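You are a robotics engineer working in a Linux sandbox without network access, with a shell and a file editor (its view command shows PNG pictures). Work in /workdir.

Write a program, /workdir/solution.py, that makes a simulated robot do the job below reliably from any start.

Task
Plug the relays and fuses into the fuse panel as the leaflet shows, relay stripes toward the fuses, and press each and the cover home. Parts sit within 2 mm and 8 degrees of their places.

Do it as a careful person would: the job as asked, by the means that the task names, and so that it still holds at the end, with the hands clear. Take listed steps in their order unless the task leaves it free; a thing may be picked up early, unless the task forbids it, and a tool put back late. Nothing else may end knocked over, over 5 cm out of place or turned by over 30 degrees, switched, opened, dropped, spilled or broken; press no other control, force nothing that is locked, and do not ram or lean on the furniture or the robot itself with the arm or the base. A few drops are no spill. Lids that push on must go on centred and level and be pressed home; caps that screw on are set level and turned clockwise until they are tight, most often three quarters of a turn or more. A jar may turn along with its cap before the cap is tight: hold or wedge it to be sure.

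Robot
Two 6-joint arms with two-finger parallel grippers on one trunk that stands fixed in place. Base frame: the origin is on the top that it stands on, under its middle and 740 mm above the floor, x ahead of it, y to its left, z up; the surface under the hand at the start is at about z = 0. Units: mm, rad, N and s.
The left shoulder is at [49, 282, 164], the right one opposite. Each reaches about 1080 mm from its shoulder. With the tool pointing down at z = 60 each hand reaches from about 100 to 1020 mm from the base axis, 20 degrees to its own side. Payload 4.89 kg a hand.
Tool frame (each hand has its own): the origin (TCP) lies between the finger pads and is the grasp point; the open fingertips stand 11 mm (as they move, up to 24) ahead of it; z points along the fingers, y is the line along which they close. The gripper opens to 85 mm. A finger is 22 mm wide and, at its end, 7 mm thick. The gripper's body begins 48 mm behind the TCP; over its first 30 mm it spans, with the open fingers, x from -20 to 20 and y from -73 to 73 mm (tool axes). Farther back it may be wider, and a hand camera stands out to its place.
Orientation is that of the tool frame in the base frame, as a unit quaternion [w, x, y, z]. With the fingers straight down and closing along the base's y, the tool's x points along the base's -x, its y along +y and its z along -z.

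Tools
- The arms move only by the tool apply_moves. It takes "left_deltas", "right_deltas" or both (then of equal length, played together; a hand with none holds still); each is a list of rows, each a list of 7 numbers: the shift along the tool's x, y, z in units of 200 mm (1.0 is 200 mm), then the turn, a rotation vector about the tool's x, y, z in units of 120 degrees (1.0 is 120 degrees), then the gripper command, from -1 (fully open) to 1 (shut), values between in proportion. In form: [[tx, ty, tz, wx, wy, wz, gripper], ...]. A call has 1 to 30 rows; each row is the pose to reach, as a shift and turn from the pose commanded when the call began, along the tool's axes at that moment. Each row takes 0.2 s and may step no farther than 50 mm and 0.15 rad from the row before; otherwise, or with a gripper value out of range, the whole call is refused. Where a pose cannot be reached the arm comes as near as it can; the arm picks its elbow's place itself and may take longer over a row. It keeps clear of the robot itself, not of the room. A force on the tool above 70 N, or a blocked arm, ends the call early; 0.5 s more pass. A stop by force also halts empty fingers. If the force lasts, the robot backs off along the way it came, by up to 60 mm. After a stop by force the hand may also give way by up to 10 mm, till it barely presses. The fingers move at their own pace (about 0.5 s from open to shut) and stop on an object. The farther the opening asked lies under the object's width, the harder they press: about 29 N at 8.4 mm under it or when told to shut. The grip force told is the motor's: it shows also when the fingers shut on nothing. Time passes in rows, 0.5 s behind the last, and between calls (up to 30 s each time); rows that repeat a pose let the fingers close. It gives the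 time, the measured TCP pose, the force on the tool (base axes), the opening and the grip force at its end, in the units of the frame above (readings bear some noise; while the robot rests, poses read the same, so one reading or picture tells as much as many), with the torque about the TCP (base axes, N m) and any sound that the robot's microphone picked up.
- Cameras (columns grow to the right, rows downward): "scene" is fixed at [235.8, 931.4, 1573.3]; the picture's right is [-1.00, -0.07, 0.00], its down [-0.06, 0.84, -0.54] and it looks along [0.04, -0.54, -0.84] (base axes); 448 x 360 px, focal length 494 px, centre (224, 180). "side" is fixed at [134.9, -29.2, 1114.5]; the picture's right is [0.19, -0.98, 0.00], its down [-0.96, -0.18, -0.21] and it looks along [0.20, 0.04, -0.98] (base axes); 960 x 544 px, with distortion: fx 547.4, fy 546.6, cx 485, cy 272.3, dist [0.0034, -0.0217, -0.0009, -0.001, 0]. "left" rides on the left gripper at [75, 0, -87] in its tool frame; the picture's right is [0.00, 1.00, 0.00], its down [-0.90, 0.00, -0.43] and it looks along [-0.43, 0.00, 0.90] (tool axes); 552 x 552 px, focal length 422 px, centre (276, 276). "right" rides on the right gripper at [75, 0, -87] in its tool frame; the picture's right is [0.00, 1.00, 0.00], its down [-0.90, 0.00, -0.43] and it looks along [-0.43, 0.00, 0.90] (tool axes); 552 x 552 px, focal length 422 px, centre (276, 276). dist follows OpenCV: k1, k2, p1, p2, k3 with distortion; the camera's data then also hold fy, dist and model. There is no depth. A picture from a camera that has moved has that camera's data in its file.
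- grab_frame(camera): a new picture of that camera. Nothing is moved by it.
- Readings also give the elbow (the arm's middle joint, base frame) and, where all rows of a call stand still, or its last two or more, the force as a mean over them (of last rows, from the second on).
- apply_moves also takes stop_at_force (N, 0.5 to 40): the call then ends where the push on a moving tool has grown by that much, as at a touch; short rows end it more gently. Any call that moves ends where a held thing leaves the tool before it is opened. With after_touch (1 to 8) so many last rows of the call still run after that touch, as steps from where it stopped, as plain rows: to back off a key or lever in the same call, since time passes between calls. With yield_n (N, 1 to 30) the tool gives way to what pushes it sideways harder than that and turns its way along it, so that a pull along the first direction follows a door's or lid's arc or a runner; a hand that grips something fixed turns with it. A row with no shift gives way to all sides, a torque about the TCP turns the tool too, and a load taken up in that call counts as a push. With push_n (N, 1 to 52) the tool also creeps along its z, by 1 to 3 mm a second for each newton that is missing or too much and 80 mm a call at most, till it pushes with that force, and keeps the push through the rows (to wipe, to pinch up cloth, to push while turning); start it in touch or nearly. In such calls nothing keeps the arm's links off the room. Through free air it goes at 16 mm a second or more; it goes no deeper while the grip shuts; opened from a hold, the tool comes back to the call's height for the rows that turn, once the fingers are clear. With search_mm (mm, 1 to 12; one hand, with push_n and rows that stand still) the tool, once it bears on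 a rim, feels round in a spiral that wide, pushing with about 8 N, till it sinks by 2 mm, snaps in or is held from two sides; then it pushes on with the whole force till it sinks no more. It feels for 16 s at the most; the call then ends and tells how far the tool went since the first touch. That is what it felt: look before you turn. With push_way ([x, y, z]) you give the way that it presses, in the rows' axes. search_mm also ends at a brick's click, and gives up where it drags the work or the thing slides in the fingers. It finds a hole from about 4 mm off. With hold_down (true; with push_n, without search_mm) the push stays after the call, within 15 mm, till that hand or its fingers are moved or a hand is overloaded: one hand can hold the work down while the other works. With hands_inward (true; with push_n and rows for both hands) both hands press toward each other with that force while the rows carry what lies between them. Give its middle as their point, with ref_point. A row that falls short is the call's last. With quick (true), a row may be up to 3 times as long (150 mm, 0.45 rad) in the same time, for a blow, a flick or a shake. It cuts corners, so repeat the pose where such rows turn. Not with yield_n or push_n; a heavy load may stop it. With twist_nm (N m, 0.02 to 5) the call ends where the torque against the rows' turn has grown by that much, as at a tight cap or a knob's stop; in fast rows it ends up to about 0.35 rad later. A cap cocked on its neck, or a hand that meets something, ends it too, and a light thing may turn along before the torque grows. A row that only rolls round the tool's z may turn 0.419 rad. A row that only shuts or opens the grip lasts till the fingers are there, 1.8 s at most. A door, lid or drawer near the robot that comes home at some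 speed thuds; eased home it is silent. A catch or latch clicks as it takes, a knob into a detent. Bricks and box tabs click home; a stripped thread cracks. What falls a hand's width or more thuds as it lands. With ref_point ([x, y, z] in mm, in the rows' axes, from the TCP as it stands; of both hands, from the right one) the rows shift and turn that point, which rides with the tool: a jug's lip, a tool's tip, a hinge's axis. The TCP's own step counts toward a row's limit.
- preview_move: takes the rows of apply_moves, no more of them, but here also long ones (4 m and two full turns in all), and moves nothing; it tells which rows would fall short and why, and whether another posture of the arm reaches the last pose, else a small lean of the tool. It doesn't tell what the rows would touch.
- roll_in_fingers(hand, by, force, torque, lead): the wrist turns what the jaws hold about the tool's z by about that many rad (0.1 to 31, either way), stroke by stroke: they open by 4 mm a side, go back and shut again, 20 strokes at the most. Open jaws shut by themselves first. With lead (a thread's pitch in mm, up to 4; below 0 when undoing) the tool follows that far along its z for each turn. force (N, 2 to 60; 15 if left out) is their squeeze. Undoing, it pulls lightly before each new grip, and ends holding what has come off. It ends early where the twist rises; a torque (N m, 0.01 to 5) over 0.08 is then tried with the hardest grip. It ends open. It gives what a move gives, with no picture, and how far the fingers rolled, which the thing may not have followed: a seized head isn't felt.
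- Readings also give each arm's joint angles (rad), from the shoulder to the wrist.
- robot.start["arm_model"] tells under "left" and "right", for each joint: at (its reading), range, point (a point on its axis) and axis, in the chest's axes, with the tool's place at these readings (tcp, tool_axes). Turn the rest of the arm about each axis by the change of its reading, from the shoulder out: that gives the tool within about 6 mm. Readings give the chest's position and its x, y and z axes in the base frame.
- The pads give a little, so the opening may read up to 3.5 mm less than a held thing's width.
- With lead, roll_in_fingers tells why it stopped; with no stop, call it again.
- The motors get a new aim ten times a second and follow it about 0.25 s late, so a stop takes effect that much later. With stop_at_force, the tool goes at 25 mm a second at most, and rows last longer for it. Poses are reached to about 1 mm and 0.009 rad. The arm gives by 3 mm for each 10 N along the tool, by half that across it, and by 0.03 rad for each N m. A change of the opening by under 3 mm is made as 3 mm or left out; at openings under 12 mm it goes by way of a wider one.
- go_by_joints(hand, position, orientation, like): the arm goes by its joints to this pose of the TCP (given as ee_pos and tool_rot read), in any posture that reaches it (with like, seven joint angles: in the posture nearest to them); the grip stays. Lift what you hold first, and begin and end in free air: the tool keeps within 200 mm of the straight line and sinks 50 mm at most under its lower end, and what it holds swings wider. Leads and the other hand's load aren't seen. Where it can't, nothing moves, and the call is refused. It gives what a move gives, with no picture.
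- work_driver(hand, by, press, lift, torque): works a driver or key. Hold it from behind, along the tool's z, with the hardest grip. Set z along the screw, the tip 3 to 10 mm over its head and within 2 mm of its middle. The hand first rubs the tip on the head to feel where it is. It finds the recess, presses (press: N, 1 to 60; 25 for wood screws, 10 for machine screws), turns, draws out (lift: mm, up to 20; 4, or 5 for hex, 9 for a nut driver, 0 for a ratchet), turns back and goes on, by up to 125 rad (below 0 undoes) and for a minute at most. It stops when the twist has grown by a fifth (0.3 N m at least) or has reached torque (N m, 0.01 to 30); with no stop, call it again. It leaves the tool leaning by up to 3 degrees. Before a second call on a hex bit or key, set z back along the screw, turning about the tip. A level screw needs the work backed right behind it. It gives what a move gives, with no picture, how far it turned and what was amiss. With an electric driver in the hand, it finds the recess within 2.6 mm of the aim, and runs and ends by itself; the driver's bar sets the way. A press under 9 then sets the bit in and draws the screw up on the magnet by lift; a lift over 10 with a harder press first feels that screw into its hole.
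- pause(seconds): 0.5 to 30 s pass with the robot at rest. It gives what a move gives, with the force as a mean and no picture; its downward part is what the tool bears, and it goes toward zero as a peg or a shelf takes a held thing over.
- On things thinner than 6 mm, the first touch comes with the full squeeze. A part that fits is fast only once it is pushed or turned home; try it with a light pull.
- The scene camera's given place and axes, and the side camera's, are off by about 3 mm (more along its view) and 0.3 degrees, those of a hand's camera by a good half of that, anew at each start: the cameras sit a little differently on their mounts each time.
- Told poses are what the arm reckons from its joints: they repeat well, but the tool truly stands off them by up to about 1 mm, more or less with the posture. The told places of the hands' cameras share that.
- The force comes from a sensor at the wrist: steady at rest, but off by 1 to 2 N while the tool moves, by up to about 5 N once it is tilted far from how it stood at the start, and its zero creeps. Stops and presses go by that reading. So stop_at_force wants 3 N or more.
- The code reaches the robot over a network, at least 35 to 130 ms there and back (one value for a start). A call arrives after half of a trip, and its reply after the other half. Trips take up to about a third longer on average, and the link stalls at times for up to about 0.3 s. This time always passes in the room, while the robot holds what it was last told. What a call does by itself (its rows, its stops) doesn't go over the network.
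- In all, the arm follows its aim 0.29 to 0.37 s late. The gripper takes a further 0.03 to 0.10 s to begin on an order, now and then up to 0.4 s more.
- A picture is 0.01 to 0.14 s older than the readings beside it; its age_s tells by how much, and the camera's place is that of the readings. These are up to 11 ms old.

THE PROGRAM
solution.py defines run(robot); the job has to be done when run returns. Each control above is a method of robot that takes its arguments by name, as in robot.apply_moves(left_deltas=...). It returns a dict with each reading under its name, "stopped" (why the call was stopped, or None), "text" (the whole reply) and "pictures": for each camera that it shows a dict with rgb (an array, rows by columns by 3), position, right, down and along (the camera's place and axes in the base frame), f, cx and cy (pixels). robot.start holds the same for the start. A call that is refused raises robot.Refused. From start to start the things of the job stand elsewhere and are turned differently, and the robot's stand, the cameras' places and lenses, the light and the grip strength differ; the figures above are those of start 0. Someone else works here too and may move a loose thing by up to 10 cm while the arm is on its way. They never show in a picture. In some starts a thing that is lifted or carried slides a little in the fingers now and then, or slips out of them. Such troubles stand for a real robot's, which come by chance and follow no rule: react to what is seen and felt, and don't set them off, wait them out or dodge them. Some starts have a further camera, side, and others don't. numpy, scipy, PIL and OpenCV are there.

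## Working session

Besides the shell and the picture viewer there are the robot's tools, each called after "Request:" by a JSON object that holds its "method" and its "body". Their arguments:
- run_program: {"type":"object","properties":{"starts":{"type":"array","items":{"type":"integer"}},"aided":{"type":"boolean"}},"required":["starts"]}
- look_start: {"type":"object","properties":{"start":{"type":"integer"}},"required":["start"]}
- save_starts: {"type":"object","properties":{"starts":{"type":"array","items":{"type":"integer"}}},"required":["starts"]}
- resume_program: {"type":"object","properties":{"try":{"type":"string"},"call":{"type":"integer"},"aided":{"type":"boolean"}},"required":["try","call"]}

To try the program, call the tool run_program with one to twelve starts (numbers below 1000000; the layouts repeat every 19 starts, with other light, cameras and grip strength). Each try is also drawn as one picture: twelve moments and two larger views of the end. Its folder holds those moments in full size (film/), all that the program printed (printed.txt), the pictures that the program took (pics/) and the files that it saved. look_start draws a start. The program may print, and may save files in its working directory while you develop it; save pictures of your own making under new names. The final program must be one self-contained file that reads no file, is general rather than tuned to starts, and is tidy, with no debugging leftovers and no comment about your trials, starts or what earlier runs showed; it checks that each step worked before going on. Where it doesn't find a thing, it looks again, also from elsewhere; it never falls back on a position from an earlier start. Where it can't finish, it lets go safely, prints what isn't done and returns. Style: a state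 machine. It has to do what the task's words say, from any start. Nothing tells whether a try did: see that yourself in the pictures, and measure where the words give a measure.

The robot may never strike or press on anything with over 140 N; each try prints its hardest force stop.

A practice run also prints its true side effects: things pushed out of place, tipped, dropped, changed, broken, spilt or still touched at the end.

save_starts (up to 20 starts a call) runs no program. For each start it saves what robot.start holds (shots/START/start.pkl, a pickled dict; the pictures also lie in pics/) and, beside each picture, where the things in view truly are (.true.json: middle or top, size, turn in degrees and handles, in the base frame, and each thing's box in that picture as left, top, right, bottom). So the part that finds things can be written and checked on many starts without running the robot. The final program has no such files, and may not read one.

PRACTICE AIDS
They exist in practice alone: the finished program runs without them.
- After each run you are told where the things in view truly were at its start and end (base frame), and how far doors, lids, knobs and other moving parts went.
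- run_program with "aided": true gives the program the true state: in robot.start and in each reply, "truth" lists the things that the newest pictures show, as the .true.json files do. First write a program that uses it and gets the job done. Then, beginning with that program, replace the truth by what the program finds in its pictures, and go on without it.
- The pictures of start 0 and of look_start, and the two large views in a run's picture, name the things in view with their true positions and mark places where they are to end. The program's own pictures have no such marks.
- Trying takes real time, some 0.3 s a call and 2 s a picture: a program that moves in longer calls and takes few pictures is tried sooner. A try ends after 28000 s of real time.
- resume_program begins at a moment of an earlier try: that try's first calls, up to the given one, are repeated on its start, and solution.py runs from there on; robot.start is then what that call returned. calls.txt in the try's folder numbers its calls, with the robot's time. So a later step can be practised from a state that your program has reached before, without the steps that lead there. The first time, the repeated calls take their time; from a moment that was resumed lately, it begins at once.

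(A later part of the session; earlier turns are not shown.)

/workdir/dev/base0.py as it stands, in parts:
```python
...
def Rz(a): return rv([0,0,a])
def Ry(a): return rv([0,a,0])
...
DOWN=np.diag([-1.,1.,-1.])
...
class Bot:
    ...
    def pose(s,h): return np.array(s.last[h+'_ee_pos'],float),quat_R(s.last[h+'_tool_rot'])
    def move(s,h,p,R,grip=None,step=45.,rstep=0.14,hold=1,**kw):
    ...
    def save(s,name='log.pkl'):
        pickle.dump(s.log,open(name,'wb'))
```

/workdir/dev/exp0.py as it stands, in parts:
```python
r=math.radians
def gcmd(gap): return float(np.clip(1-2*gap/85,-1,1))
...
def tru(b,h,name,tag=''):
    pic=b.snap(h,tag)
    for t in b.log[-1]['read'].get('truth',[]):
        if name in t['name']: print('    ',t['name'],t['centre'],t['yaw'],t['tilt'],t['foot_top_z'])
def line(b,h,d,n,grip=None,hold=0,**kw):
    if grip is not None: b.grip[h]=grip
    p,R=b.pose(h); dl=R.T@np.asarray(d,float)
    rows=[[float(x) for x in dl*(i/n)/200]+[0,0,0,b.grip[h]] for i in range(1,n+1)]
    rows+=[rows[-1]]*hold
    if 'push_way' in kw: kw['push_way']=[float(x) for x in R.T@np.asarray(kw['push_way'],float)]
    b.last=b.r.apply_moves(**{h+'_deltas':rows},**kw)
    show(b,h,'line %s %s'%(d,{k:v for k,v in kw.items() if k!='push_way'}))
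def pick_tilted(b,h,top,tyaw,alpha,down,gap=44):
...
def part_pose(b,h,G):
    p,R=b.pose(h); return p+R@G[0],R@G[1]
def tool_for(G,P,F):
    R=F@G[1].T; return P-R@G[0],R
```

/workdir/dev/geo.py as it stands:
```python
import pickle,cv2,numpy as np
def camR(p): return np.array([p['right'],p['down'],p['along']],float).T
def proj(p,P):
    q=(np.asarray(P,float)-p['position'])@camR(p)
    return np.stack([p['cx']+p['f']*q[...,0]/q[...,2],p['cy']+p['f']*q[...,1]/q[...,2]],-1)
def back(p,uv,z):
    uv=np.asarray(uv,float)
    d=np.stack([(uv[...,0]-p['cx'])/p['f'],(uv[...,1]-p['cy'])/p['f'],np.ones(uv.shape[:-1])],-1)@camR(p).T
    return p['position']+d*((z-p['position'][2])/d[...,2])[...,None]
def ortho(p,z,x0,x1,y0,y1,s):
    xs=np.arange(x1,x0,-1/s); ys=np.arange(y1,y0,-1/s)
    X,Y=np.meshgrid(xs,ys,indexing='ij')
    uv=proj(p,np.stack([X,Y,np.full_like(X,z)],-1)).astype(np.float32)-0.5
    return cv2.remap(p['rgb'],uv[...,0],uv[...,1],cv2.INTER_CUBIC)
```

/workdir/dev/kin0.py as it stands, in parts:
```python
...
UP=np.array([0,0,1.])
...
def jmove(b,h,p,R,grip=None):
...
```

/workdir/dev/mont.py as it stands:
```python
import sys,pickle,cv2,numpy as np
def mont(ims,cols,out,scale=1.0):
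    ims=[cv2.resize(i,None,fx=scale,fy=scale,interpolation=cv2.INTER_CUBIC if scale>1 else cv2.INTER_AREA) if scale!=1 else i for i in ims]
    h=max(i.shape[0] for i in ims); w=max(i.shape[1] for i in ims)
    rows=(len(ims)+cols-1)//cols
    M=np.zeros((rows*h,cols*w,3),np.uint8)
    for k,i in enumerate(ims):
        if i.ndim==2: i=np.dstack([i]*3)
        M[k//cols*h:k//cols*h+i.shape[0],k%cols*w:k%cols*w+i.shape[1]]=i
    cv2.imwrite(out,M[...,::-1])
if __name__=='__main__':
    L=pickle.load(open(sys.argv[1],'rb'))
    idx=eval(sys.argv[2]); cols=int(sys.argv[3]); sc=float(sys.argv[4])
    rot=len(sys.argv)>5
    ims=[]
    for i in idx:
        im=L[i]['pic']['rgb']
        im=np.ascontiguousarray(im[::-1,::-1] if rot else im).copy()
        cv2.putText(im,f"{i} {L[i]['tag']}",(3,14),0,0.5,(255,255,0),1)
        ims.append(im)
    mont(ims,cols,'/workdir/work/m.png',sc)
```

Request:
{"method": "run_program", "body": {"starts": [0], "aided": true}}

```text
start 0: the program ran to its end; ended at 86 s after 57 calls; force stops 0; side effects: none; picture: runs/008_start0/film.png
truly, at the start (base frame, mm): black relay middle [465.0, 181.0, 14.0], turned -152.0 degrees; blue relay middle [427.0, 326.0, 14.0], turned 172.0 degrees; black relay middle [245.0, -14.0, 14.0], turned -23.0 degrees; white relay middle [342.0, 341.0, 14.0], turned -77.0 degrees; blue relay middle [450.0, -43.0, 14.0], turned -96.0 degrees; green fuse middle [578.0, -408.0, 4.0], turned 40.0 degrees; yellow fuse middle [463.0, -305.0, 4.0], turned 83.0 degrees; red fuse middle [490.0, -213.0, 4.0], turned 171.0 degrees; green fuse middle [228.0, -402.0, 4.0], turned 140.0 degrees; orange fuse middle [276.0, -193.0, 4.0], turned 7.0 degrees; blue fuse middle [286.0, -268.0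, 4.0], turned -105.0 degrees; yellow fuse middle [467.0, -435.0, 4.0], turned -102.0 degrees; orange fuse middle [234.0, -111.0, 4.0], turned -159.0 degrees; fuse cover middle [514.0, -44.0, 14.0], turned -90.0 degrees; leaflet middle [665.0, -2.0, 133.0], turned -89.0 degrees; relay block middle [344.0, 224.0, 11.0], turned -91.0 degrees
truly, at the end (base frame, mm): black relay middle [465.0, 181.0, 14.0], turned -152.0 degrees; blue relay middle [427.0, 326.0, 14.0], turned 172.0 degrees; black relay middle [245.0, -14.0, 14.0], turned -23.0 degrees; white relay middle [342.0, 341.0, 14.0], turned -77.0 degrees; blue relay middle [451.0, -114.0, 14.0], turned -97.0 degrees; green fuse middle [578.0, -408.0, 4.0], turned 40.0 degrees; yellow fuse middle [485.0, -332.0, 4.0], turned 85.0 degrees; red fuse middle [490.0, -213.0, 4.0], turned 171.0 degrees; green fuse middle [228.0, -402.0, 4.0], turned 140.0 degrees; orange fuse middle [276.0, -193.0, 4.0], turned 7.0 degrees; blue fuse middle [286.0, -268.0, 4.0], turned -105.0 degrees; yellow fuse middle [467.0, -435.0, 4.0], turned -102.0 degrees; orange fuse middle [234.0, -111.0, 4.0], turned -159.0 degrees; fuse cover middle [340.0, -60.0, 40.0], turned -90.0 degrees; fuse block middle [359.0, -319.0, 11.0], turned -95.0 degrees; relay block middle [344.0, 224.0, 11.0], turned -91.0 degrees
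2 -43.8  99.9] F [0.2, -0.5, -0.5] T [0.06, 0.05, -0.01] gap 42.1 28.7 stop  t 58.8 []
snap lifted 0.61
     fuse cover [514.0, -44.0, 84.0] -90.0 0 [70.0, 98.0]
right jmove [340.  -59.5 100. ] err [-0.1 -0.9  0.3] [-0.0042 -0.0014  0.0044] q [ 0.61  0.07  2.17  2.25  1.57 -0.95] [ 0.613  0.072  2.176  2.246  1.574 -0.958] None 60.9
right move [340.  -59.5  66. ] err [ 0.1  0.3 -0.5] [ 0.0028 -0.     -0.0027] F [0.2, -0.5, 0.8] gap 42.1 None t 62.0 real 0.79 []
snap hover 0.64
     fuse cover [340.0, -59.0, 50.0] -90.0 0 [35.0, 64.0]
line [0, 0, -14] {'stop_at_force': 4} p [340.  -59.5  57.2] F [0.3, -0.8, 0.4] T [0.12, 0.01, 0.02] gap 42.1 28.3 stop stopped in row 1 t 64.9 []
snap touch 0.59
     fuse cover [340.0, -60.0, 41.0] -90.0 0 [27.0, 55.0]
line [0, 0, 0] {'push_n': 5} p [340.1 -59.5  57.1] F [-0.7, -1.7, 5.7] T [0.08, 0.03, 0.01] gap 42.1 28.9 stop  t 66.6 []
line [0, 0, 0] {'push_n': 10} p [340.2 -59.4  57. ] F [-2.0, -2.8, 11.1] T [0.07, 0.07, 0.0] gap 42.1 28.2 stop  t 67.9 []
line [0, 0, 0] {'push_n': 15} p [340.2 -59.4  57. ] F [-2.9, -3.2, 13.9] T [0.05, 0.05, 0.02] gap 42.1 29.0 stop  t 69.3 []
line [0, 0, 0] {'push_n': 20} p [339.8 -59.9  56.1] F [-5.0, -5.0, 18.2] T [0.0, 0.14, 0.01] gap 42.1 28.7 stop  t 70.6 ['heard: snap']
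snap pushed 0.59
     fuse cover [340.0, -60.0, 40.0] -90.0 0 [26.0, 54.0]
line [0, 0, 0] {} p [339.7 -59.9  56.1] F [0.5, -0.7, 1.0] T [0.08, 0.1, 0.01] gap 60.1 0.0 stop  t 72.7 []
line [0, 0, 60] {} p [340.1 -59.4 109.9] F [-0.2, -0.3, -0.7] T [0.05, 0.0, -0.01] gap 60.1 0.0 stop  t 74.1 []
line [0, 0, 0] {} p [340.1 -59.3 109.7] F [-0.1, -0.5, -0.4] T [0.08, 0.02, -0.01] gap 0.0 23.6 stop  t 75.8 []
line [0, 0, -45] {'stop_at_force': 4} p [340.2 -58.8  77.7] F [-0.2, -0.7, 1.4] T [0.13, -0.01, 0.01] gap 0.0 18.5 stop stopped in row 1 t 79.1 []
line [0, 0, 0] {'push_n': 10} p [340.2 -58.8  77.6] F [-2.5, -2.4, 11.2] T [0.04, 0.1, 0.01] gap 0.0 18.5 stop  t 80.5 []
line [0, 0, 0] {'push_n': 20} p [340.2 -58.8  77.6] F [-4.4, -4.0, 19.6] T [0.01, 0.13, 0.01] gap 0.0 18.8 stop  t 81.8 []
line [0, 0, 0] {'push_n': 30} p [340.2 -58.8  77.6] F [-7.0, -5.8, 30.4] T [-0.05, 0.15, 0.01] gap 0.0 19.1 stop  t 83.2 []
line [0, 0, 0] {'push_n': 40} p [340.2 -58.8  77.5] F [-9.3, -7.7, 40.8] T [-0.08, 0.21, 0.0] gap 0.0 19.2 stop  t 84.5 []
line [0, 0, 120] {} p [340.1 -59.1 182.1] F [0.6, -0.4, -0.5] T [0.04, 0.13, -0.01] gap 85.3 0.0 stop  t 85.8 []
snap pressed 0.54
     fuse cover [340.0, -60.0, 40.0] -90.0 0 [26.0, 54.0]
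```

```bash
cd /workdir; grep -v "^snap\|jmove" runs/008_start0/printed.txt | sed 's/ T \[[^]]*\]//' | cut -c1-700 | head -18; python3 - <<'EOF'
import sys; sys.path.insert(0,'dev')
from mont import *
from geo import *
L=pickle.load(open('runs/008_start0/log.pkl','rb'))
ims=[]
for i in (0,1,2):
    p=L[i]['pic']; s=2.0
    xs=np.arange(100,-100,-1/s); zs=np.arange(330,80,-1/s); X,Z=np.meshgrid(xs,zs)
    uv=proj(p,np.stack([380+X,np.full_like(X,-200),Z],-1)).astype(np.float32)-.5
    im=cv2.remap(np.clip(p['rgb']*1.8,0,255).astype(np.uint8),uv[...,0],uv[...,1],cv2.INTER_CUBIC)
    for x in range(-100,100,20): cv2.putText(im,str(x),(int((100-x)*s)-10,495),0,0.35,(255,255,0),1); cv2.line(im,(int((100-x)*s),0),(int((100-x)*s),500),(0,160,160))
    for z in range(-20,210,20): cv2.putText(im,str(-z),(0,int((210-z)*s)),0,0.35,(255,255,0),1); cv2.line(im,(0,int((210-z)*s)),(400,int((210-z)*s)),(0,160,160))
    ims.append(im)
ims+=[L[4]['pic']['rgb'][::-1,::-1],L[5]['pic']['rgb'][::-1,::-1],L[9]['pic']['rgb']]
mont(ims,3,'work/m.png',1)
EOF
```

```text
[200, -380, 30] {'stopped': None, 'text': "right hand would fall short: row 1 (row 1: the arm would meet the robot's body; short by 97.0 mm and 0.0 rad; no clear posture reaches the last pose from here; it does with the tool turned by [-0.367, 0.367, 0.0] rad about the base axes)", 'right hand would fall short': "row 1 (row 1: the arm would meet the robot's body; short by 97.0 mm and 0.0 rad; no clear posture reaches the last pose from here; it does with the tool turned by [-0.367, 0.367, 0.0] rad about the base axes)", 'pictures': {}}
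[70, -297, 30] {'stopped': None, 'text': "right hand would fall short: row 1 (row 1: the arm would meet the robot's body; short by 156.0 mm and 0.0 rad; no clear posture reaches the last pose from here; it does with the tool turned by [-0.524, 0.0, 0.0] rad about the base axes)", 'right hand would fall short': "row 1 (row 1: the arm would meet the robot's body; short by 156.0 mm and 0.0 rad; no clear posture reaches the last pose from here; it does with the tool turned by [-0.524, 0.0, 0.0] rad about the base axes)", 'pictures': {}}
[0, 0, 60] {'stopped': None, 'text': "right hand would fall short: row 1 (row 1: the arm would meet the robot's body; short by 74.0 mm and 0.0 rad; no clear posture reaches the last pose from here)", 'right hand would fall short': "row 1 (row 1: the arm would meet the robot's body; short by 74.0 mm and 0.0 rad; no clear posture reaches the last pose from here)", 'pictures': {}}
[-11, -193, 30] {'stopped': None, 'text': "right hand would fall short: row 1 (row 1: the arm would meet the robot's body; short by 91.0 mm and 0.0 rad; no clear posture reaches the last pose from here; it does with the tool turned by [-0.262, 0.0, 0.0] rad about the base axes)", 'right hand would fall short': "row 1 (row 1: the arm would meet the robot's body; short by 91.0 mm and 0.0 rad; no clear posture reaches the last pose from here; it does with the tool turned by [-0.262, 0.0, 0.0] rad about the base axes)", 'pictures': {}}
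line [0, 0, -14] {'stop_at_force': 3} p [ 462.5 -299.6   31.6] F [0.4, -0.8, 1.3] gap 0.0 21.5 stop stopped in row 7 t 34.0 []
line [30, -30, 0] {'push_n': 5} p [ 492.7 -330.1   31.6] F [-1.8, 1.3, 6.6] gap 0.0 20.9 stop  t 36.8 []
line [0, 0, 80] {} p [ 492.4 -330.4  110.1] F [0.5, -1.6, -1.0] gap 85.3 0.0 stop  t 38.2 []
     yellow fuse [485.0, -332.0, 4.0] 85.0 88 [-1.0, 9.0]
     yellow fuse [467.0, -435.0, 4.0] -102.0 88 [-1.0, 9.0]
line [0, 0, -44] {'stop_at_force': 3} p [449.3 -48.4  51.7] F [0.3, -0.4, 0.7] gap 0.0 23.1 stop stopped in row 1 t 44.3 []
line [0, -90, 0] {'push_n': 4} p [ 449.7 -137.8   51.4] F [-0.2, 1.9, 3.5] gap 0.0 19.4 stop  t 49.0 []
line [0, 0, 80] {} p [ 448.9 -138.2  130.4] F [0.4, -0.9, 0.0] gap 85.3 0.1 stop  t 50.4 []
     blue relay [427.0, 326.0, 14.0] 172.0 90 [0.0, 29.0]
     blue relay [451.0, -114.0, 14.0] -97.0 90 [0.0, 29.0]
right move [514 -44  30] err [ 0.6 -0.1 -0.1] [ 0.0042 -0.0042  0.0028] F [-0.1, -0.5, 0.9] gap 60.3 None t 55.7 real 0.45 []
line [0, 0, 0] {} p [514.4 -44.2  30.2] F [0.3, -0.1, 0.4] gap 42.1 28.1 stop  t 57.2 []
line [0, 0, 70] {} p [514.2 -43.8  99.9] F [0.2, -0.5, -0.5] gap 42.1 28.7 stop  t 58.8 []
     fuse cover [514.0, -44.0, 84.0] -90.0 0 [70.0, 98.0]
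```

View /workdir/work/m.png

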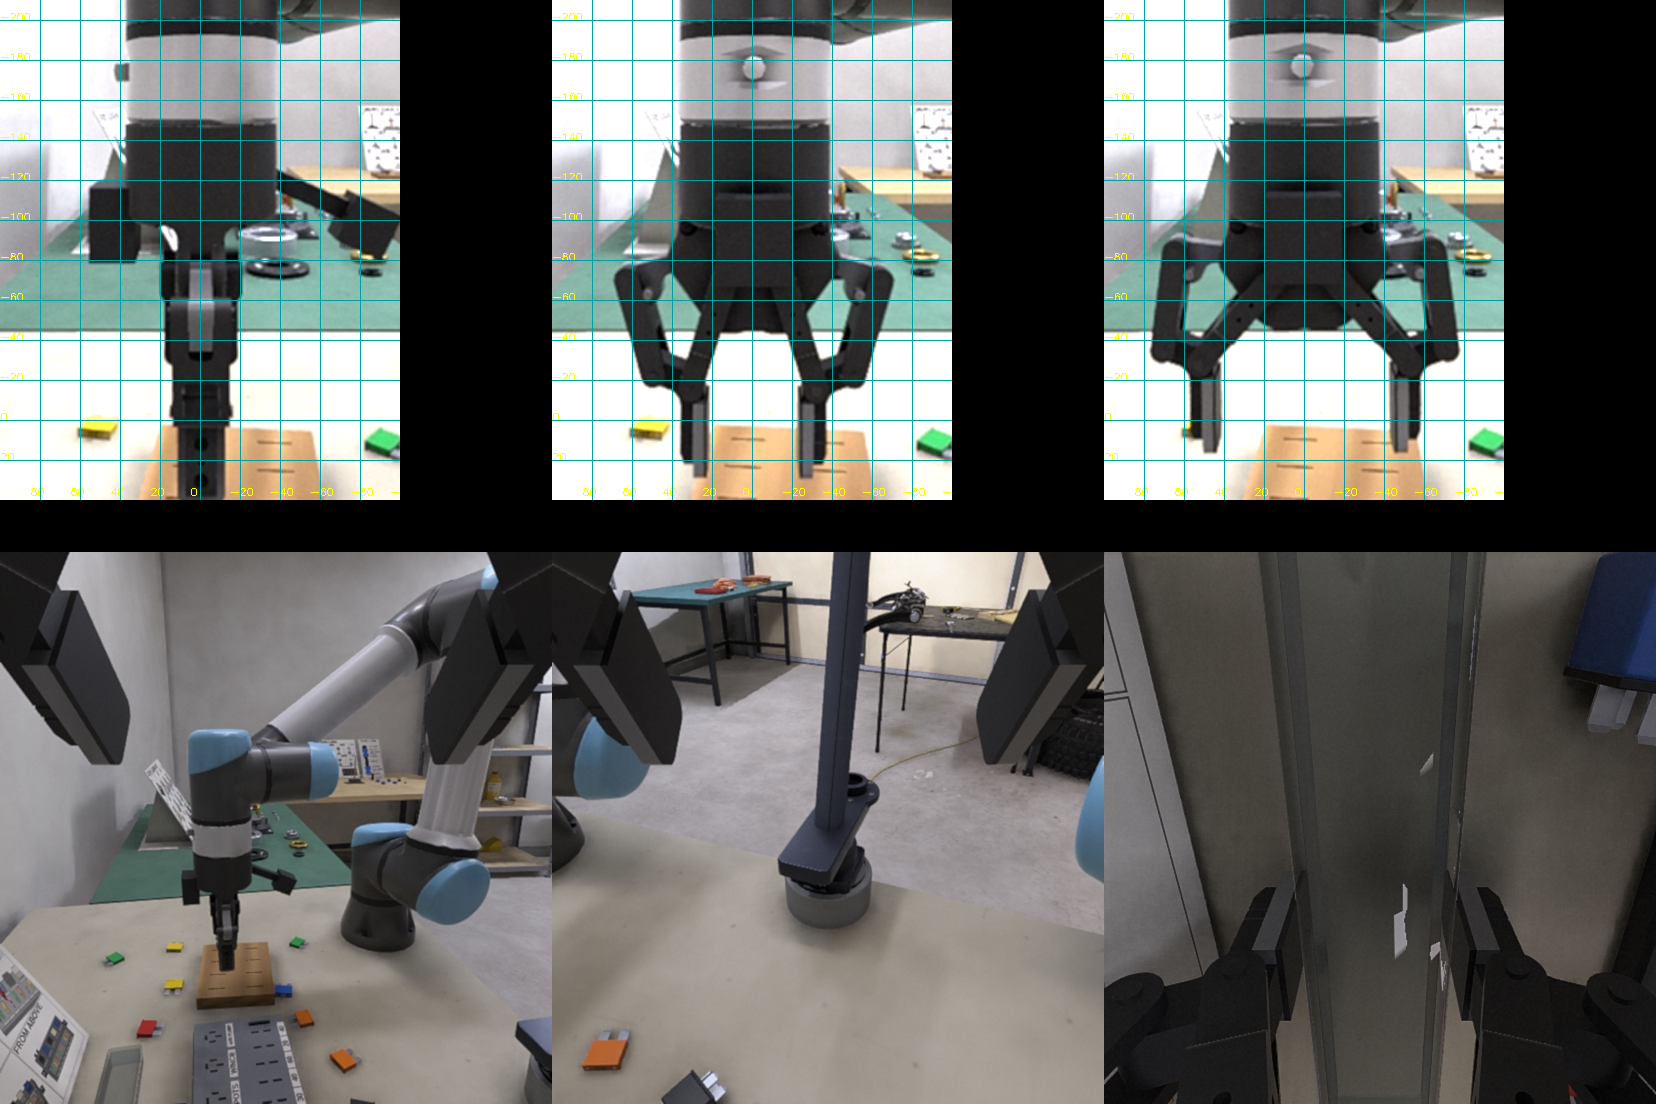

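```bash
cd /workdir/dev && cat > e6.py <<'EOF'
def settle(b,h,G,P,F):
    for k in range(3):
        b.move(h,*tool_for(G,P,F))
        e=part_pose(b,h,G)[0]-P
        if np.abs(e[:2]).max()<0.5: break
def run(robot):
    b=Bot(robot)
    jmove(b,'left',[400,450,330],DOWN)
    h='right'
    # finger profile against the panel's front edge x=306
    for d in (10,15,19,23):
        jmove(b,h,[306-22-d,-75,70],Rz(r(90))@DOWN,grip=gcmd(44))
        line(b,h,[0,0,-46],16,stop_at_force=3); print('PROFILE d',306-b.pose(h)[0][0]-22,'s',26-(b.pose(h)[0][2]-21.2))
        line(b,h,[0,0,50],2)
    for name,c,by,slot,lean,down,off in [('yellow',(463,-305),83,1,1,4,(0,0)),('yellow',(467,-435),-102,3,1,4,(0,2.5)),('green',(578,-408),40,2,1,4,(0.8,0))]:
        ty=r(by+180); t=np.array([math.cos(ty),math.sin(ty),0])
        top=np.array([c[0],c[1],4.5])+16.5*t
        jmove(b,h,[400,-300,200],DOWN)
        pg,Rg,F=pick_tilted(b,h,top,ty,r(55),down)
        F=F@Ry(r(2))
        tip=top-33*t-[0,0,1.2]
        tip=tip-Rg[:,1]*((tip-pg)@Rg[:,1])
        G=(Rg.T@(tip-pg),Rg.T@F)
        line(b,h,[0,0,60],3); tru(b,h,name,'lifted')
        w=np.array([0,lean,0.]); Ft=Rz(r(-0.25))@np.c_[w,np.cross(UP,w),UP]
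        S=np.array([339.8,-59.5+(3.5-slot)*27,26])
        jmove(b,h,[400,-200,150],Rz(r(90))@DOWN)
        jmove(b,h,*tool_for(G,S+[0,0,50],Ft))
        if off[1]:
            settle(b,h,G,S+[0,off[1],3],Ft)
            line(b,h,[0,0,-14],9,stop_at_force=9); print('tip',part_pose(b,h,G)[0]-S); tru(b,h,name,'miss')
            line(b,h,[0,0,0],2,push_n=11,push_way=[0,0,-1]); print('tip',part_pose(b,h,G)[0]-S); tru(b,h,name,'miss')
        settle(b,h,G,S+[off[0],0,3],Ft); tru(b,h,name,'hover'); print('tip',part_pose(b,h,G)[0]-S)
        for f in (9,9,9):
            line(b,h,[0,0,-14],9,stop_at_force=f); print('tip',part_pose(b,h,G)[0]-S)
            tru(b,h,name,'pushed')
            if (part_pose(b,h,G)[0]-S)[2]<-7: break
        line(b,h,[0,0,0],1,grip=gcmd(40),hold=1)
        line(b,h,[0,0,50],3); tru(b,h,name,'left')
        jmove(b,h,[S[0],S[1],48+23+25],Rz(r(90))@DOWN,grip=1)
        line(b,h,[0,0,-32],14,stop_at_force=28)
        line(b,h,[0,0,60],3,grip=-1); tru(b,h,name,'pressed')
    b.save()
EOF
cat base0.py kin0.py exp0.py e6.py > ../solution.py
```

```text
(no output)
```

Request:
{"method": "run_program", "body": {"starts": [0], "aided": true}}

```text
start 0: the program ran to its end; ended at 178 s after 94 calls; force stops 0; side effects: none; picture: runs/009_start0/film.png
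truly, at the start (base frame, mm): black relay middle [465.0, 181.0, 14.0], turned -152.0 degrees; blue relay middle [427.0, 326.0, 14.0], turned 172.0 degrees; black relay middle [245.0, -14.0, 14.0], turned -23.0 degrees; white relay middle [342.0, 341.0, 14.0], turned -77.0 degrees; blue relay middle [450.0, -43.0, 14.0], turned -96.0 degrees; green fuse middle [578.0, -408.0, 4.0], turned 40.0 degrees; yellow fuse middle [463.0, -305.0, 4.0], turned 83.0 degrees; red fuse middle [490.0, -213.0, 4.0], turned 171.0 degrees; green fuse middle [228.0, -402.0, 4.0], turned 140.0 degrees; orange fuse middle [276.0, -193.0, 4.0], turned 7.0 degrees; blue fuse middle [286.0, -268.0, 4.0], turned -105.0 degrees; yellow fuse middle [467.0, -435.0, 4.0], turned -102.0 degrees; orange fuse middle [234.0, -111.0, 4.0], turned -159.0 degrees; fuse cover middle [514.0, -44.0, 14.0], turned -90.0 degrees; leaflet middle [665.0, -2.0, 133.0], turned -89.0 degrees; relay block middle [344.0, 224.0, 11.0], turned -91.0 degrees
truly, at the end (base frame, mm): black relay middle [465.0, 181.0, 14.0], turned -152.0 degrees; blue relay middle [427.0, 326.0, 14.0], turned 172.0 degrees; black relay middle [245.0, -14.0, 14.0], turned -23.0 degrees; white relay middle [342.0, 341.0, 14.0], turned -77.0 degrees; blue relay middle [450.0, -43.0, 14.0], turned -96.0 degrees; green fuse middle [340.0, -19.0, 31.0], turned 90.0 degrees; yellow fuse middle [340.0, 8.0, 31.0], turned 90.0 degrees; red fuse middle [490.0, -213.0, 4.0], turned 171.0 degrees; green fuse middle [228.0, -402.0, 4.0], turned 140.0 degrees; orange fuse middle [276.0, -193.0, 4.0], turned 7.0 degrees; blue fuse middle [286.0, -268.0, 4.0], turned -105.0 degrees; yellow fuse middle [340.0, -46.0, 31.0], turned 90.0 degrees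; orange fuse middle [234.0, -111.0, 4.0], turned -159.0 degrees; fuse cover middle [514.0, -44.0, 14.0], turned -90.0 degrees; relay block middle [344.0, 224.0, 11.0], turned -91.0 degrees; leaflet middle [665.0, -2.0, 133.0], turned -89.0 degrees
[0.15, 0.22, 0.3] gap 44.7 0.0 stop stopped in row 9 t 141.3 []
touch -0.6029305232529723
line [0, 0, 2.5] {} p [ 559.3 -424.2   23.7] F [-0.1, -2.3, 0.9] T [0.1, 0.15, 0.19] gap 44.7 0.0 stop  t 142.5 []
line [0, 0, 0] {} p [ 559.3 -424.2   23.7] F [0.0, -2.4, 0.7] T [0.12, 0.12, 0.2] gap 29.1 28.7 stop  t 144.2 []
snap grasp 0.61
line [0, 0, 60] {} p [ 559.2 -424.3   84.4] F [0.8, -2.4, -0.7] T [0.2, 0.08, 0.27] gap 29.1 29.4 stop  t 145.7 []
snap lifted 0.62
     green fuse [579.0, -408.0, 65.0] 45.0 88 [60.0, 70.0]
     green fuse [228.0, -402.0, 4.0] 140.0 88 [-1.0, 9.0]
right jmove [ 400 -200  150] err [ 0.  -0.2 -0.4] [ 0.0057 -0.0057  0.0028] q [ 0.24 -0.14  2.22  2.09  1.57 -1.33] [ 0.234 -0.143  2.231  2.093  1.566 -1.339] None 153.9
right jmove [ 3.399e+02 -1.000e-01  1.179e+02] err [-0.36 -0.44 -0.43] [-0.0024 -0.0004  0.0014] q [0.88 0.41 1.66 1.6  1.92 2.53] [0.883 0.412 1.658 1.604 1.923 2.531] None 159.8
right move [ 3.407e+02 -1.000e-01  7.090e+01] err [ 0.04 -0.24 -0.53] [-0.0003  0.001   0.001 ] F [0.9, 0.4, 0.2] gap 29.1 None t 161.2 real 0.64 []
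snap hover 0.77
     green fuse [341.0, -19.0, 45.0] 90.0 0 [28.0, 61.0]
     green fuse [228.0, -402.0, 4.0] 140.0 88 [-1.0, 9.0]
tip [ 0.81547225 -0.25659907  2.47896309]
line [0, 0, -14] {'stop_at_force': 9} p [340.4  -0.8  59.4] F [-1.0, -1.2, 0.5] T [-0.11, -0.09, 0.06] gap 29.1 28.7 stop stopped in row 9 t 164.1 []
tip [ 0.58021512 -0.84692366 -8.48015564]
snap pushed 0.65
     green fuse [340.0, -20.0, 33.0] 90.0 0 [17.0, 50.0]
     green fuse [228.0, -402.0, 4.0] 140.0 88 [-1.0, 9.0]
line [0, 0, 0] {} p [3.401e+02 1.000e-01 5.920e+01] F [-0.6, 0.4, 0.5] T [-0.04, -0.07, 0.05] gap 40.0 0.1 stop  t 165.7 []
line [0, 0, 50] {} p [341.   -0.  109.5] F [0.6, 0.8, 0.1] T [-0.13, 0.07, -0.07] gap 40.0 0.1 stop  t 167.0 []
snap left 0.63
     green fuse [340.0, -19.0, 31.0] 90.0 0 [15.0, 48.0]
     green fuse [228.0, -402.0, 4.0] 140.0 88 [-1.0, 9.0]
right jmove [339.8 -19.   96. ] err [-0.3 -0.2 -0.2] [ 0.0028  0.0028 -0.0057] q [ 0.69  0.15  2.09  2.25  1.57 -0.89] [ 0.682  0.154  2.096  2.248  1.567 -0.883] None 173.1
line [0, 0, -32] {'stop_at_force': 28} p [340.  -19.1  70.7] F [-3.1, -3.9, 19.0] T [0.01, 0.19, -0.01] gap 0.0 19.4 stop  t 176.6 []
line [0, 0, 60] {} p [339.1 -19.5 124.2] F [0.7, -0.6, -1.7] T [0.09, 0.12, -0.01] gap 85.3 0.0 stop  t 178.0 []
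snap pressed 0.63
     green fuse [340.0, -19.0, 31.0] 90.0 0 [15.0, 48.0]
     green fuse [228.0, -402.0, 4.0] 140.0 88 [-1.0, 9.0]
```

```bash
cd /workdir; ls; ls dev runs; cat runs/009_start0/printed.txt | head -80
```

```text
dev
pics
runs
shots
solution.py
start0
work
dev:
base0.py
e1.py
e2.py
e3.py
e4.py
e5.py
e6.py
exp0.py
geo.py
kin0.py
mont.py
truth.py

runs:
002_start13
003_start0
005_start0
006_start0
007_start0
008_start0
009_start0
left jmove [400 450 330] err [-0.2 -1.1 -0.2] [0. 0. 0.] q [-0.49 -0.43  1.95  1.52  1.57 -0.49] [-0.489 -0.431  1.946  1.515  1.571 -0.487] None 2.5
right jmove [274 -75  70] err [0.1 0.5 0.2] [-0.     -0.0028  0.    ] q [ 0.68  0.01  2.34  2.35  1.57 -0.89] [ 0.681  0.014  2.342  2.358  1.573 -0.888] None 6.1
line [0, 0, -46] {'stop_at_force': 3} p [274.  -74.8  41.6] F [-0.2, -0.2, 0.8] T [-0.05, 0.02, 0.0] gap 44.5 0.1 stop stopped in row 1 t 9.2 []
PROFILE d 10.0 s 5.599999999999998
line [0, 0, 50] {} p [273.7 -75.1  91.6] F [0.4, 0.3, -0.8] T [-0.03, 0.07, -0.01] gap 44.5 0.0 stop  t 10.4 []
right jmove [269 -75  70] err [ 0.4 -0.3  0.2] [ 0.      0.0057 -0.0028] q [ 0.69  0.01  2.35  2.35  1.57 -0.88] [ 0.684  0.007  2.346  2.349  1.567 -0.885] None 11.5
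line [0, 0, -46] {'stop_at_force': 3} p [269.3 -74.5  28.6] F [0.4, -0.7, 0.0] T [0.09, 0.08, -0.01] gap 44.5 0.0 stop stopped in row 1 t 15.5 []
PROFILE d 14.699999999999989 s 18.599999999999998
line [0, 0, 50] {} p [269.1 -74.6  78.7] F [1.2, -0.3, -0.3] T [0.04, 0.19, 0.0] gap 44.5 0.0 stop  t 16.7 []
right jmove [265 -75  70] err [ 0.7  0.1 -0.5] [-0.0085 -0.0028 -0.0028] q [ 0.7   0.    2.35  2.36  1.57 -0.87] [ 0.7    0.007  2.349  2.353  1.58  -0.871] None 17.9
line [0, 0, -46] {'stop_at_force': 3} p [265.3 -74.6  23.3] F [0.4, 0.0, 0.9] T [0.0, 0.08, 0.02] gap 44.5 0.1 stop  t 21.8 []
PROFILE d 18.69999999999999 s 23.9
line [0, 0, 50] {} p [265.  -74.7  73.2] F [-0.8, 0.2, -0.5] T [-0.03, -0.08, -0.01] gap 44.5 0.0 stop  t 22.9 []
right jmove [261 -75  70] err [ 0.7 -0.1 -0.2] [-0.     -0.0028  0.0071] q [ 0.7  -0.    2.36  2.36  1.57 -0.87] [ 7.000e-01 -2.000e-03  2.358e+00  2.360e+00  1.573e+00 -8.780e-01] None 24.1
line [0, 0, -46] {'stop_at_force': 3} p [261.2 -75.3  24.6] F [0.4, 0.1, 0.2] T [-0.02, 0.07, 0.01] gap 44.5 0.0 stop  t 28.1 []
PROFILE d 22.80000000000001 s 22.599999999999998
line [0, 0, 50] {} p [261.1 -75.5  74.4] F [0.2, -0.2, -0.6] T [0.03, 0.06, -0.01] gap 44.5 0.0 stop  t 29.2 []
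right jmove [ 400 -300  200] err [-0.7  0.2  0. ] [ 0.004  0.002 -0.004] q [-0.04 -0.33  2.22  1.89  1.57 -0.04] [-0.044 -0.33   2.222  1.89   1.567 -0.04 ] None 32.8
right jmove [ 459.9 -329.8   92.2] err [ 0.75 -0.76  0.1 ] [-0.0047  0.001   0.0013] q [-0.62  0.08  2.37  1.84  0.77  0.81] [-0.625  0.077  2.363  1.84   0.775  0.81 ] None 36.8
snap pre 1.34
right move [ 459.9 -329.8   27.2] err [-0.25  0.44 -0.1 ] [-0.0012 -0.0042 -0.0014] F [0.4, -3.7, -0.6] gap 44.5 None t 38.3 real 0.44 []
line [0, 0, -9] {'stop_at_force': 4} p [ 459.7 -329.6   21.4] F [0.7, -3.4, 0.3] T [0.36, 0.13, 0.09] gap 44.5 0.1 stop stopped in row 8 t 40.6 []
touch -0.8029305232529751
line [0, 0, 2.5] {} p [ 459.6 -329.4   23.3] F [-0.4, -3.4, -1.1] T [0.38, 0.04, -0.02] gap 44.5 0.0 stop  t 41.8 []
line [0, 0, 0] {} p [ 459.7 -329.7   24.5] F [-0.5, -3.0, -0.5] T [0.3, 0.02, -0.04] gap 29.1 29.0 stop  t 43.3 []
snap grasp 0.79
line [0, 0, 60] {} p [ 459.5 -329.4   84. ] F [-0.3, -2.0, -1.2] T [0.31, 0.03, -0.03] gap 29.1 28.8 stop  t 45.0 []
snap lifted 0.59
     yellow fuse [463.0, -304.0, 65.0] 82.0 88 [60.0, 70.0]
     yellow fuse [467.0, -435.0, 4.0] -102.0 88 [-1.0, 9.0]
right jmove [ 400 -200  150] err [ 0.4 -0.7 -0.2] [-0.0028  0.0028  0.0028] q [ 0.24 -0.14  2.22  2.09  1.57 -1.33] [ 0.236 -0.136  2.222  2.08   1.573 -1.339] None 51.1
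right jmove [339.7  27.7 118.1] err [0.36 0.06 0.27] [ 0.0029 -0.0039  0.0017] q [0.91 0.47 1.57 1.56 1.91 2.57] [0.913 0.464 1.576 1.569 1.913 2.566] None 57.1
right move [339.7  27.7  71.1] err [-0.34  0.26  0.07] [-0.0011  0.0001  0.0005] F [0.4, 0.1, 0.3] gap 29.1 None t 58.5 real 0.76 []
snap hover 0.83
     yellow fuse [339.0, 9.0, 45.0] 90.0 1 [29.0, 61.0]
     yellow fuse [467.0, -435.0, 4.0] -102.0 88 [-1.0, 9.0]
tip [-0.33495987  0.20984711  3.08945575]
line [0, 0, -14] {'stop_at_force': 9} p [339.8  28.   62.1] F [0.9, 0.1, 0.1] T [-0.09, 0.03, 0.04] gap 29.1 29.0 stop stopped in row 9 t 61.1 []
tip [ 0.20512484  0.19312644 -6.00223275]
snap pushed 0.54
     yellow fuse [340.0, 8.0, 36.0] 90.0 3 [19.0, 53.0]
     yellow fuse [467.0, -435.0, 4.0] -102.0 88 [-1.0, 9.0]
line [0, 0, -14] {'stop_at_force': 9} p [339.9  28.3  61.8] F [0.6, 0.6, -0.4] T [-0.1, -0.01, 0.06] gap 29.1 29.0 stop stopped in row 4 t 62.8 []
tip [ 0.23011957  0.56698525 -6.33719872]
snap pushed 0.77
     yellow fuse [340.0, 9.0, 36.0] 90.0 4 [19.0, 52.0]
     yellow fuse [467.0, -435.0, 4.0] -102.0 88 [-1.0, 9.0]
line [0, 0, -14] {'stop_at_force': 9} p [339.9  28.4  61.8] F [1.1, -0.8, 1.6] T [-0.07, -0.06, 0.07] gap 29.1 28.8 stop stopped in row 4 t 64.4 []
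tip [ 0.24004566  0.53595078 -6.27555412]
snap pushed 0.67
     yellow fuse [340.0, 9.0, 36.0] 90.0 4 [19.0, 53.0]
     yellow fuse [467.0, -435.0, 4.0] -102.0 88 [-1.0, 9.0]
line [0, 0, 0] {} p [339.2  28.2  61.8] F [0.3, -0.1, 0.0] T [-0.02, 0.06, -0.01] gap 40.0 0.0 stop  t 65.9 []
line [0, 0, 50] {} p [339.5  27.8 111.7] F [-0.1, -0.1, 0.0] T [-0.01, -0.03, 0.01] gap 40.0 0.0 stop  t 67.3 []
snap left 0.64
     yellow fuse [340.0, 8.0, 36.0] 90.0 0 [20.0, 52.0]
     yellow fuse [467.0, -435.0, 4.0] -102.0 88 [-1.0, 9.0]
right jmove [339.8   8.   96. ] err [ 0.2  0.8 -0.3] [ 0.0042  0.0014 -0.0057] q [ 0.73  0.2   2.03  2.24  1.57 -0.84] [ 0.726  0.202  2.037  2.241  1.566 -0.84 ] None 73.4
line [0, 0, -32] {'stop_at_force': 28} p [340.2   9.1  70.7] F [-3.9, -3.1, 18.7] T [-0.13, 0.15, 0.0] gap 0.0 19.2 stop  t 76.9 ['heard: snap']
line [0, 0, 60] {} p [339.6   8.3 123.6] F [-0.3, -0.3, 0.1] T [0.03, 0.0, -0.02] gap 85.3 0.1 stop  t 79.1 []
snap pressed 0.78
     yellow fuse [340.0, 8.0, 31.0] 90.0 0 [15.0, 48.0]
     yellow fuse [467.0, -435.0, 4.0] -102.0 88 [-1.0, 9.0]
right jmove [ 400 -300  200] err [0.8 0.3 0.8] [ 0.    -0.008  0.008] q [-0.04 -0.33  2.22  1.89  1.57 -0.04] [-0.04  -0.33   2.224  1.899  1.571 -0.049] None 82.8
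right jmove [ 472.2 -410.5   92.2] err [-0.6  -0.38 -0.3 ] [ 0.0008  0.006  -0.003 ] q [ 0.15  0.31  2.11  1.95  2.44 -0.99] [ 0.147  0.309  2.107  1.946  2.443 -0.993] None 86.4
snap pre 0.70
right move [ 472.2 -410.5   27.2] err [ 0.1  -0.28 -0.1 ] [ 0.     -0.0015  0.0009] F [0.4, 0.8, 1.4] gap 44.5 None t 88.0 real 0.49 []
line [0, 0, -9] {'stop_at_force': 4} p [ 472.2 -410.8   21.3] F [0.7, 0.8, 1.4] T [-0.02, 0.05, -0.1] gap 44.5 0.5 stop stopped in row 8 t 90.2 []
touch -0.902930523252973
line [0, 0, 2.5] {} p [ 472.4 -410.6   23.1] F [-0.1, -0.1, 0.2] T [-0.01, -0.03, 0.0] gap 44.5 0.1 stop  t 91.4 []
line [0, 0, 0] {} p [ 472.4 -410.6   23.1] F [0.1, -0.3, 0.2] T [0.0, -0.02, -0.03] gap 29.1 28.6 stop  t 92.9 []
snap grasp 0.82
line [0, 0, 60] {} p [ 471.9 -410.3   83.7] F [-0.1, 0.0, 0.4] T [0.0, -0.04, -0.03] gap 29.1 28.6 stop  t 94.4 []
snap lifted 0.67
     yellow fuse [340.0, 8.0, 31.0] 90.0 0 [15.0, 48.0]
     yellow fuse [467.0, -435.0, 64.0] -104.0 88 [59.0, 70.0]
right jmove [ 400 -200  150] err [ 1.2  0.5 -0.3] [-0.0014 -0.0014 -0.0028] q [ 0.24 -0.14  2.22  2.09  1.57 -1.33] [ 0.239 -0.136  2.224  2.089  1.573 -1.328] None 97.1
right jmove [340.  -27.7 118.2] err [-0.59 -0.54 -0.85] [0.0022 0.0049 0.0044] q [0.85 0.36 1.73 1.64 1.93 2.51] [0.85  0.361 1.737 1.641 1.932 2.505] None 103.1
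right move [340.  -25.2  71.2] err [0.41 0.16 0.15] [-0.0058 -0.0055 -0.0058] F [-0.3, 0.2, 0.1] gap 29.1 None t 104.5 real 0.75 []
right move [340.  -25.2  71.2] err [ 0.31 -0.04  0.35] [ 0.0022 -0.004   0.0041] F [0.0, 1.3, 0.7] gap 29.1 None t 105.7 real 0.48 []
```

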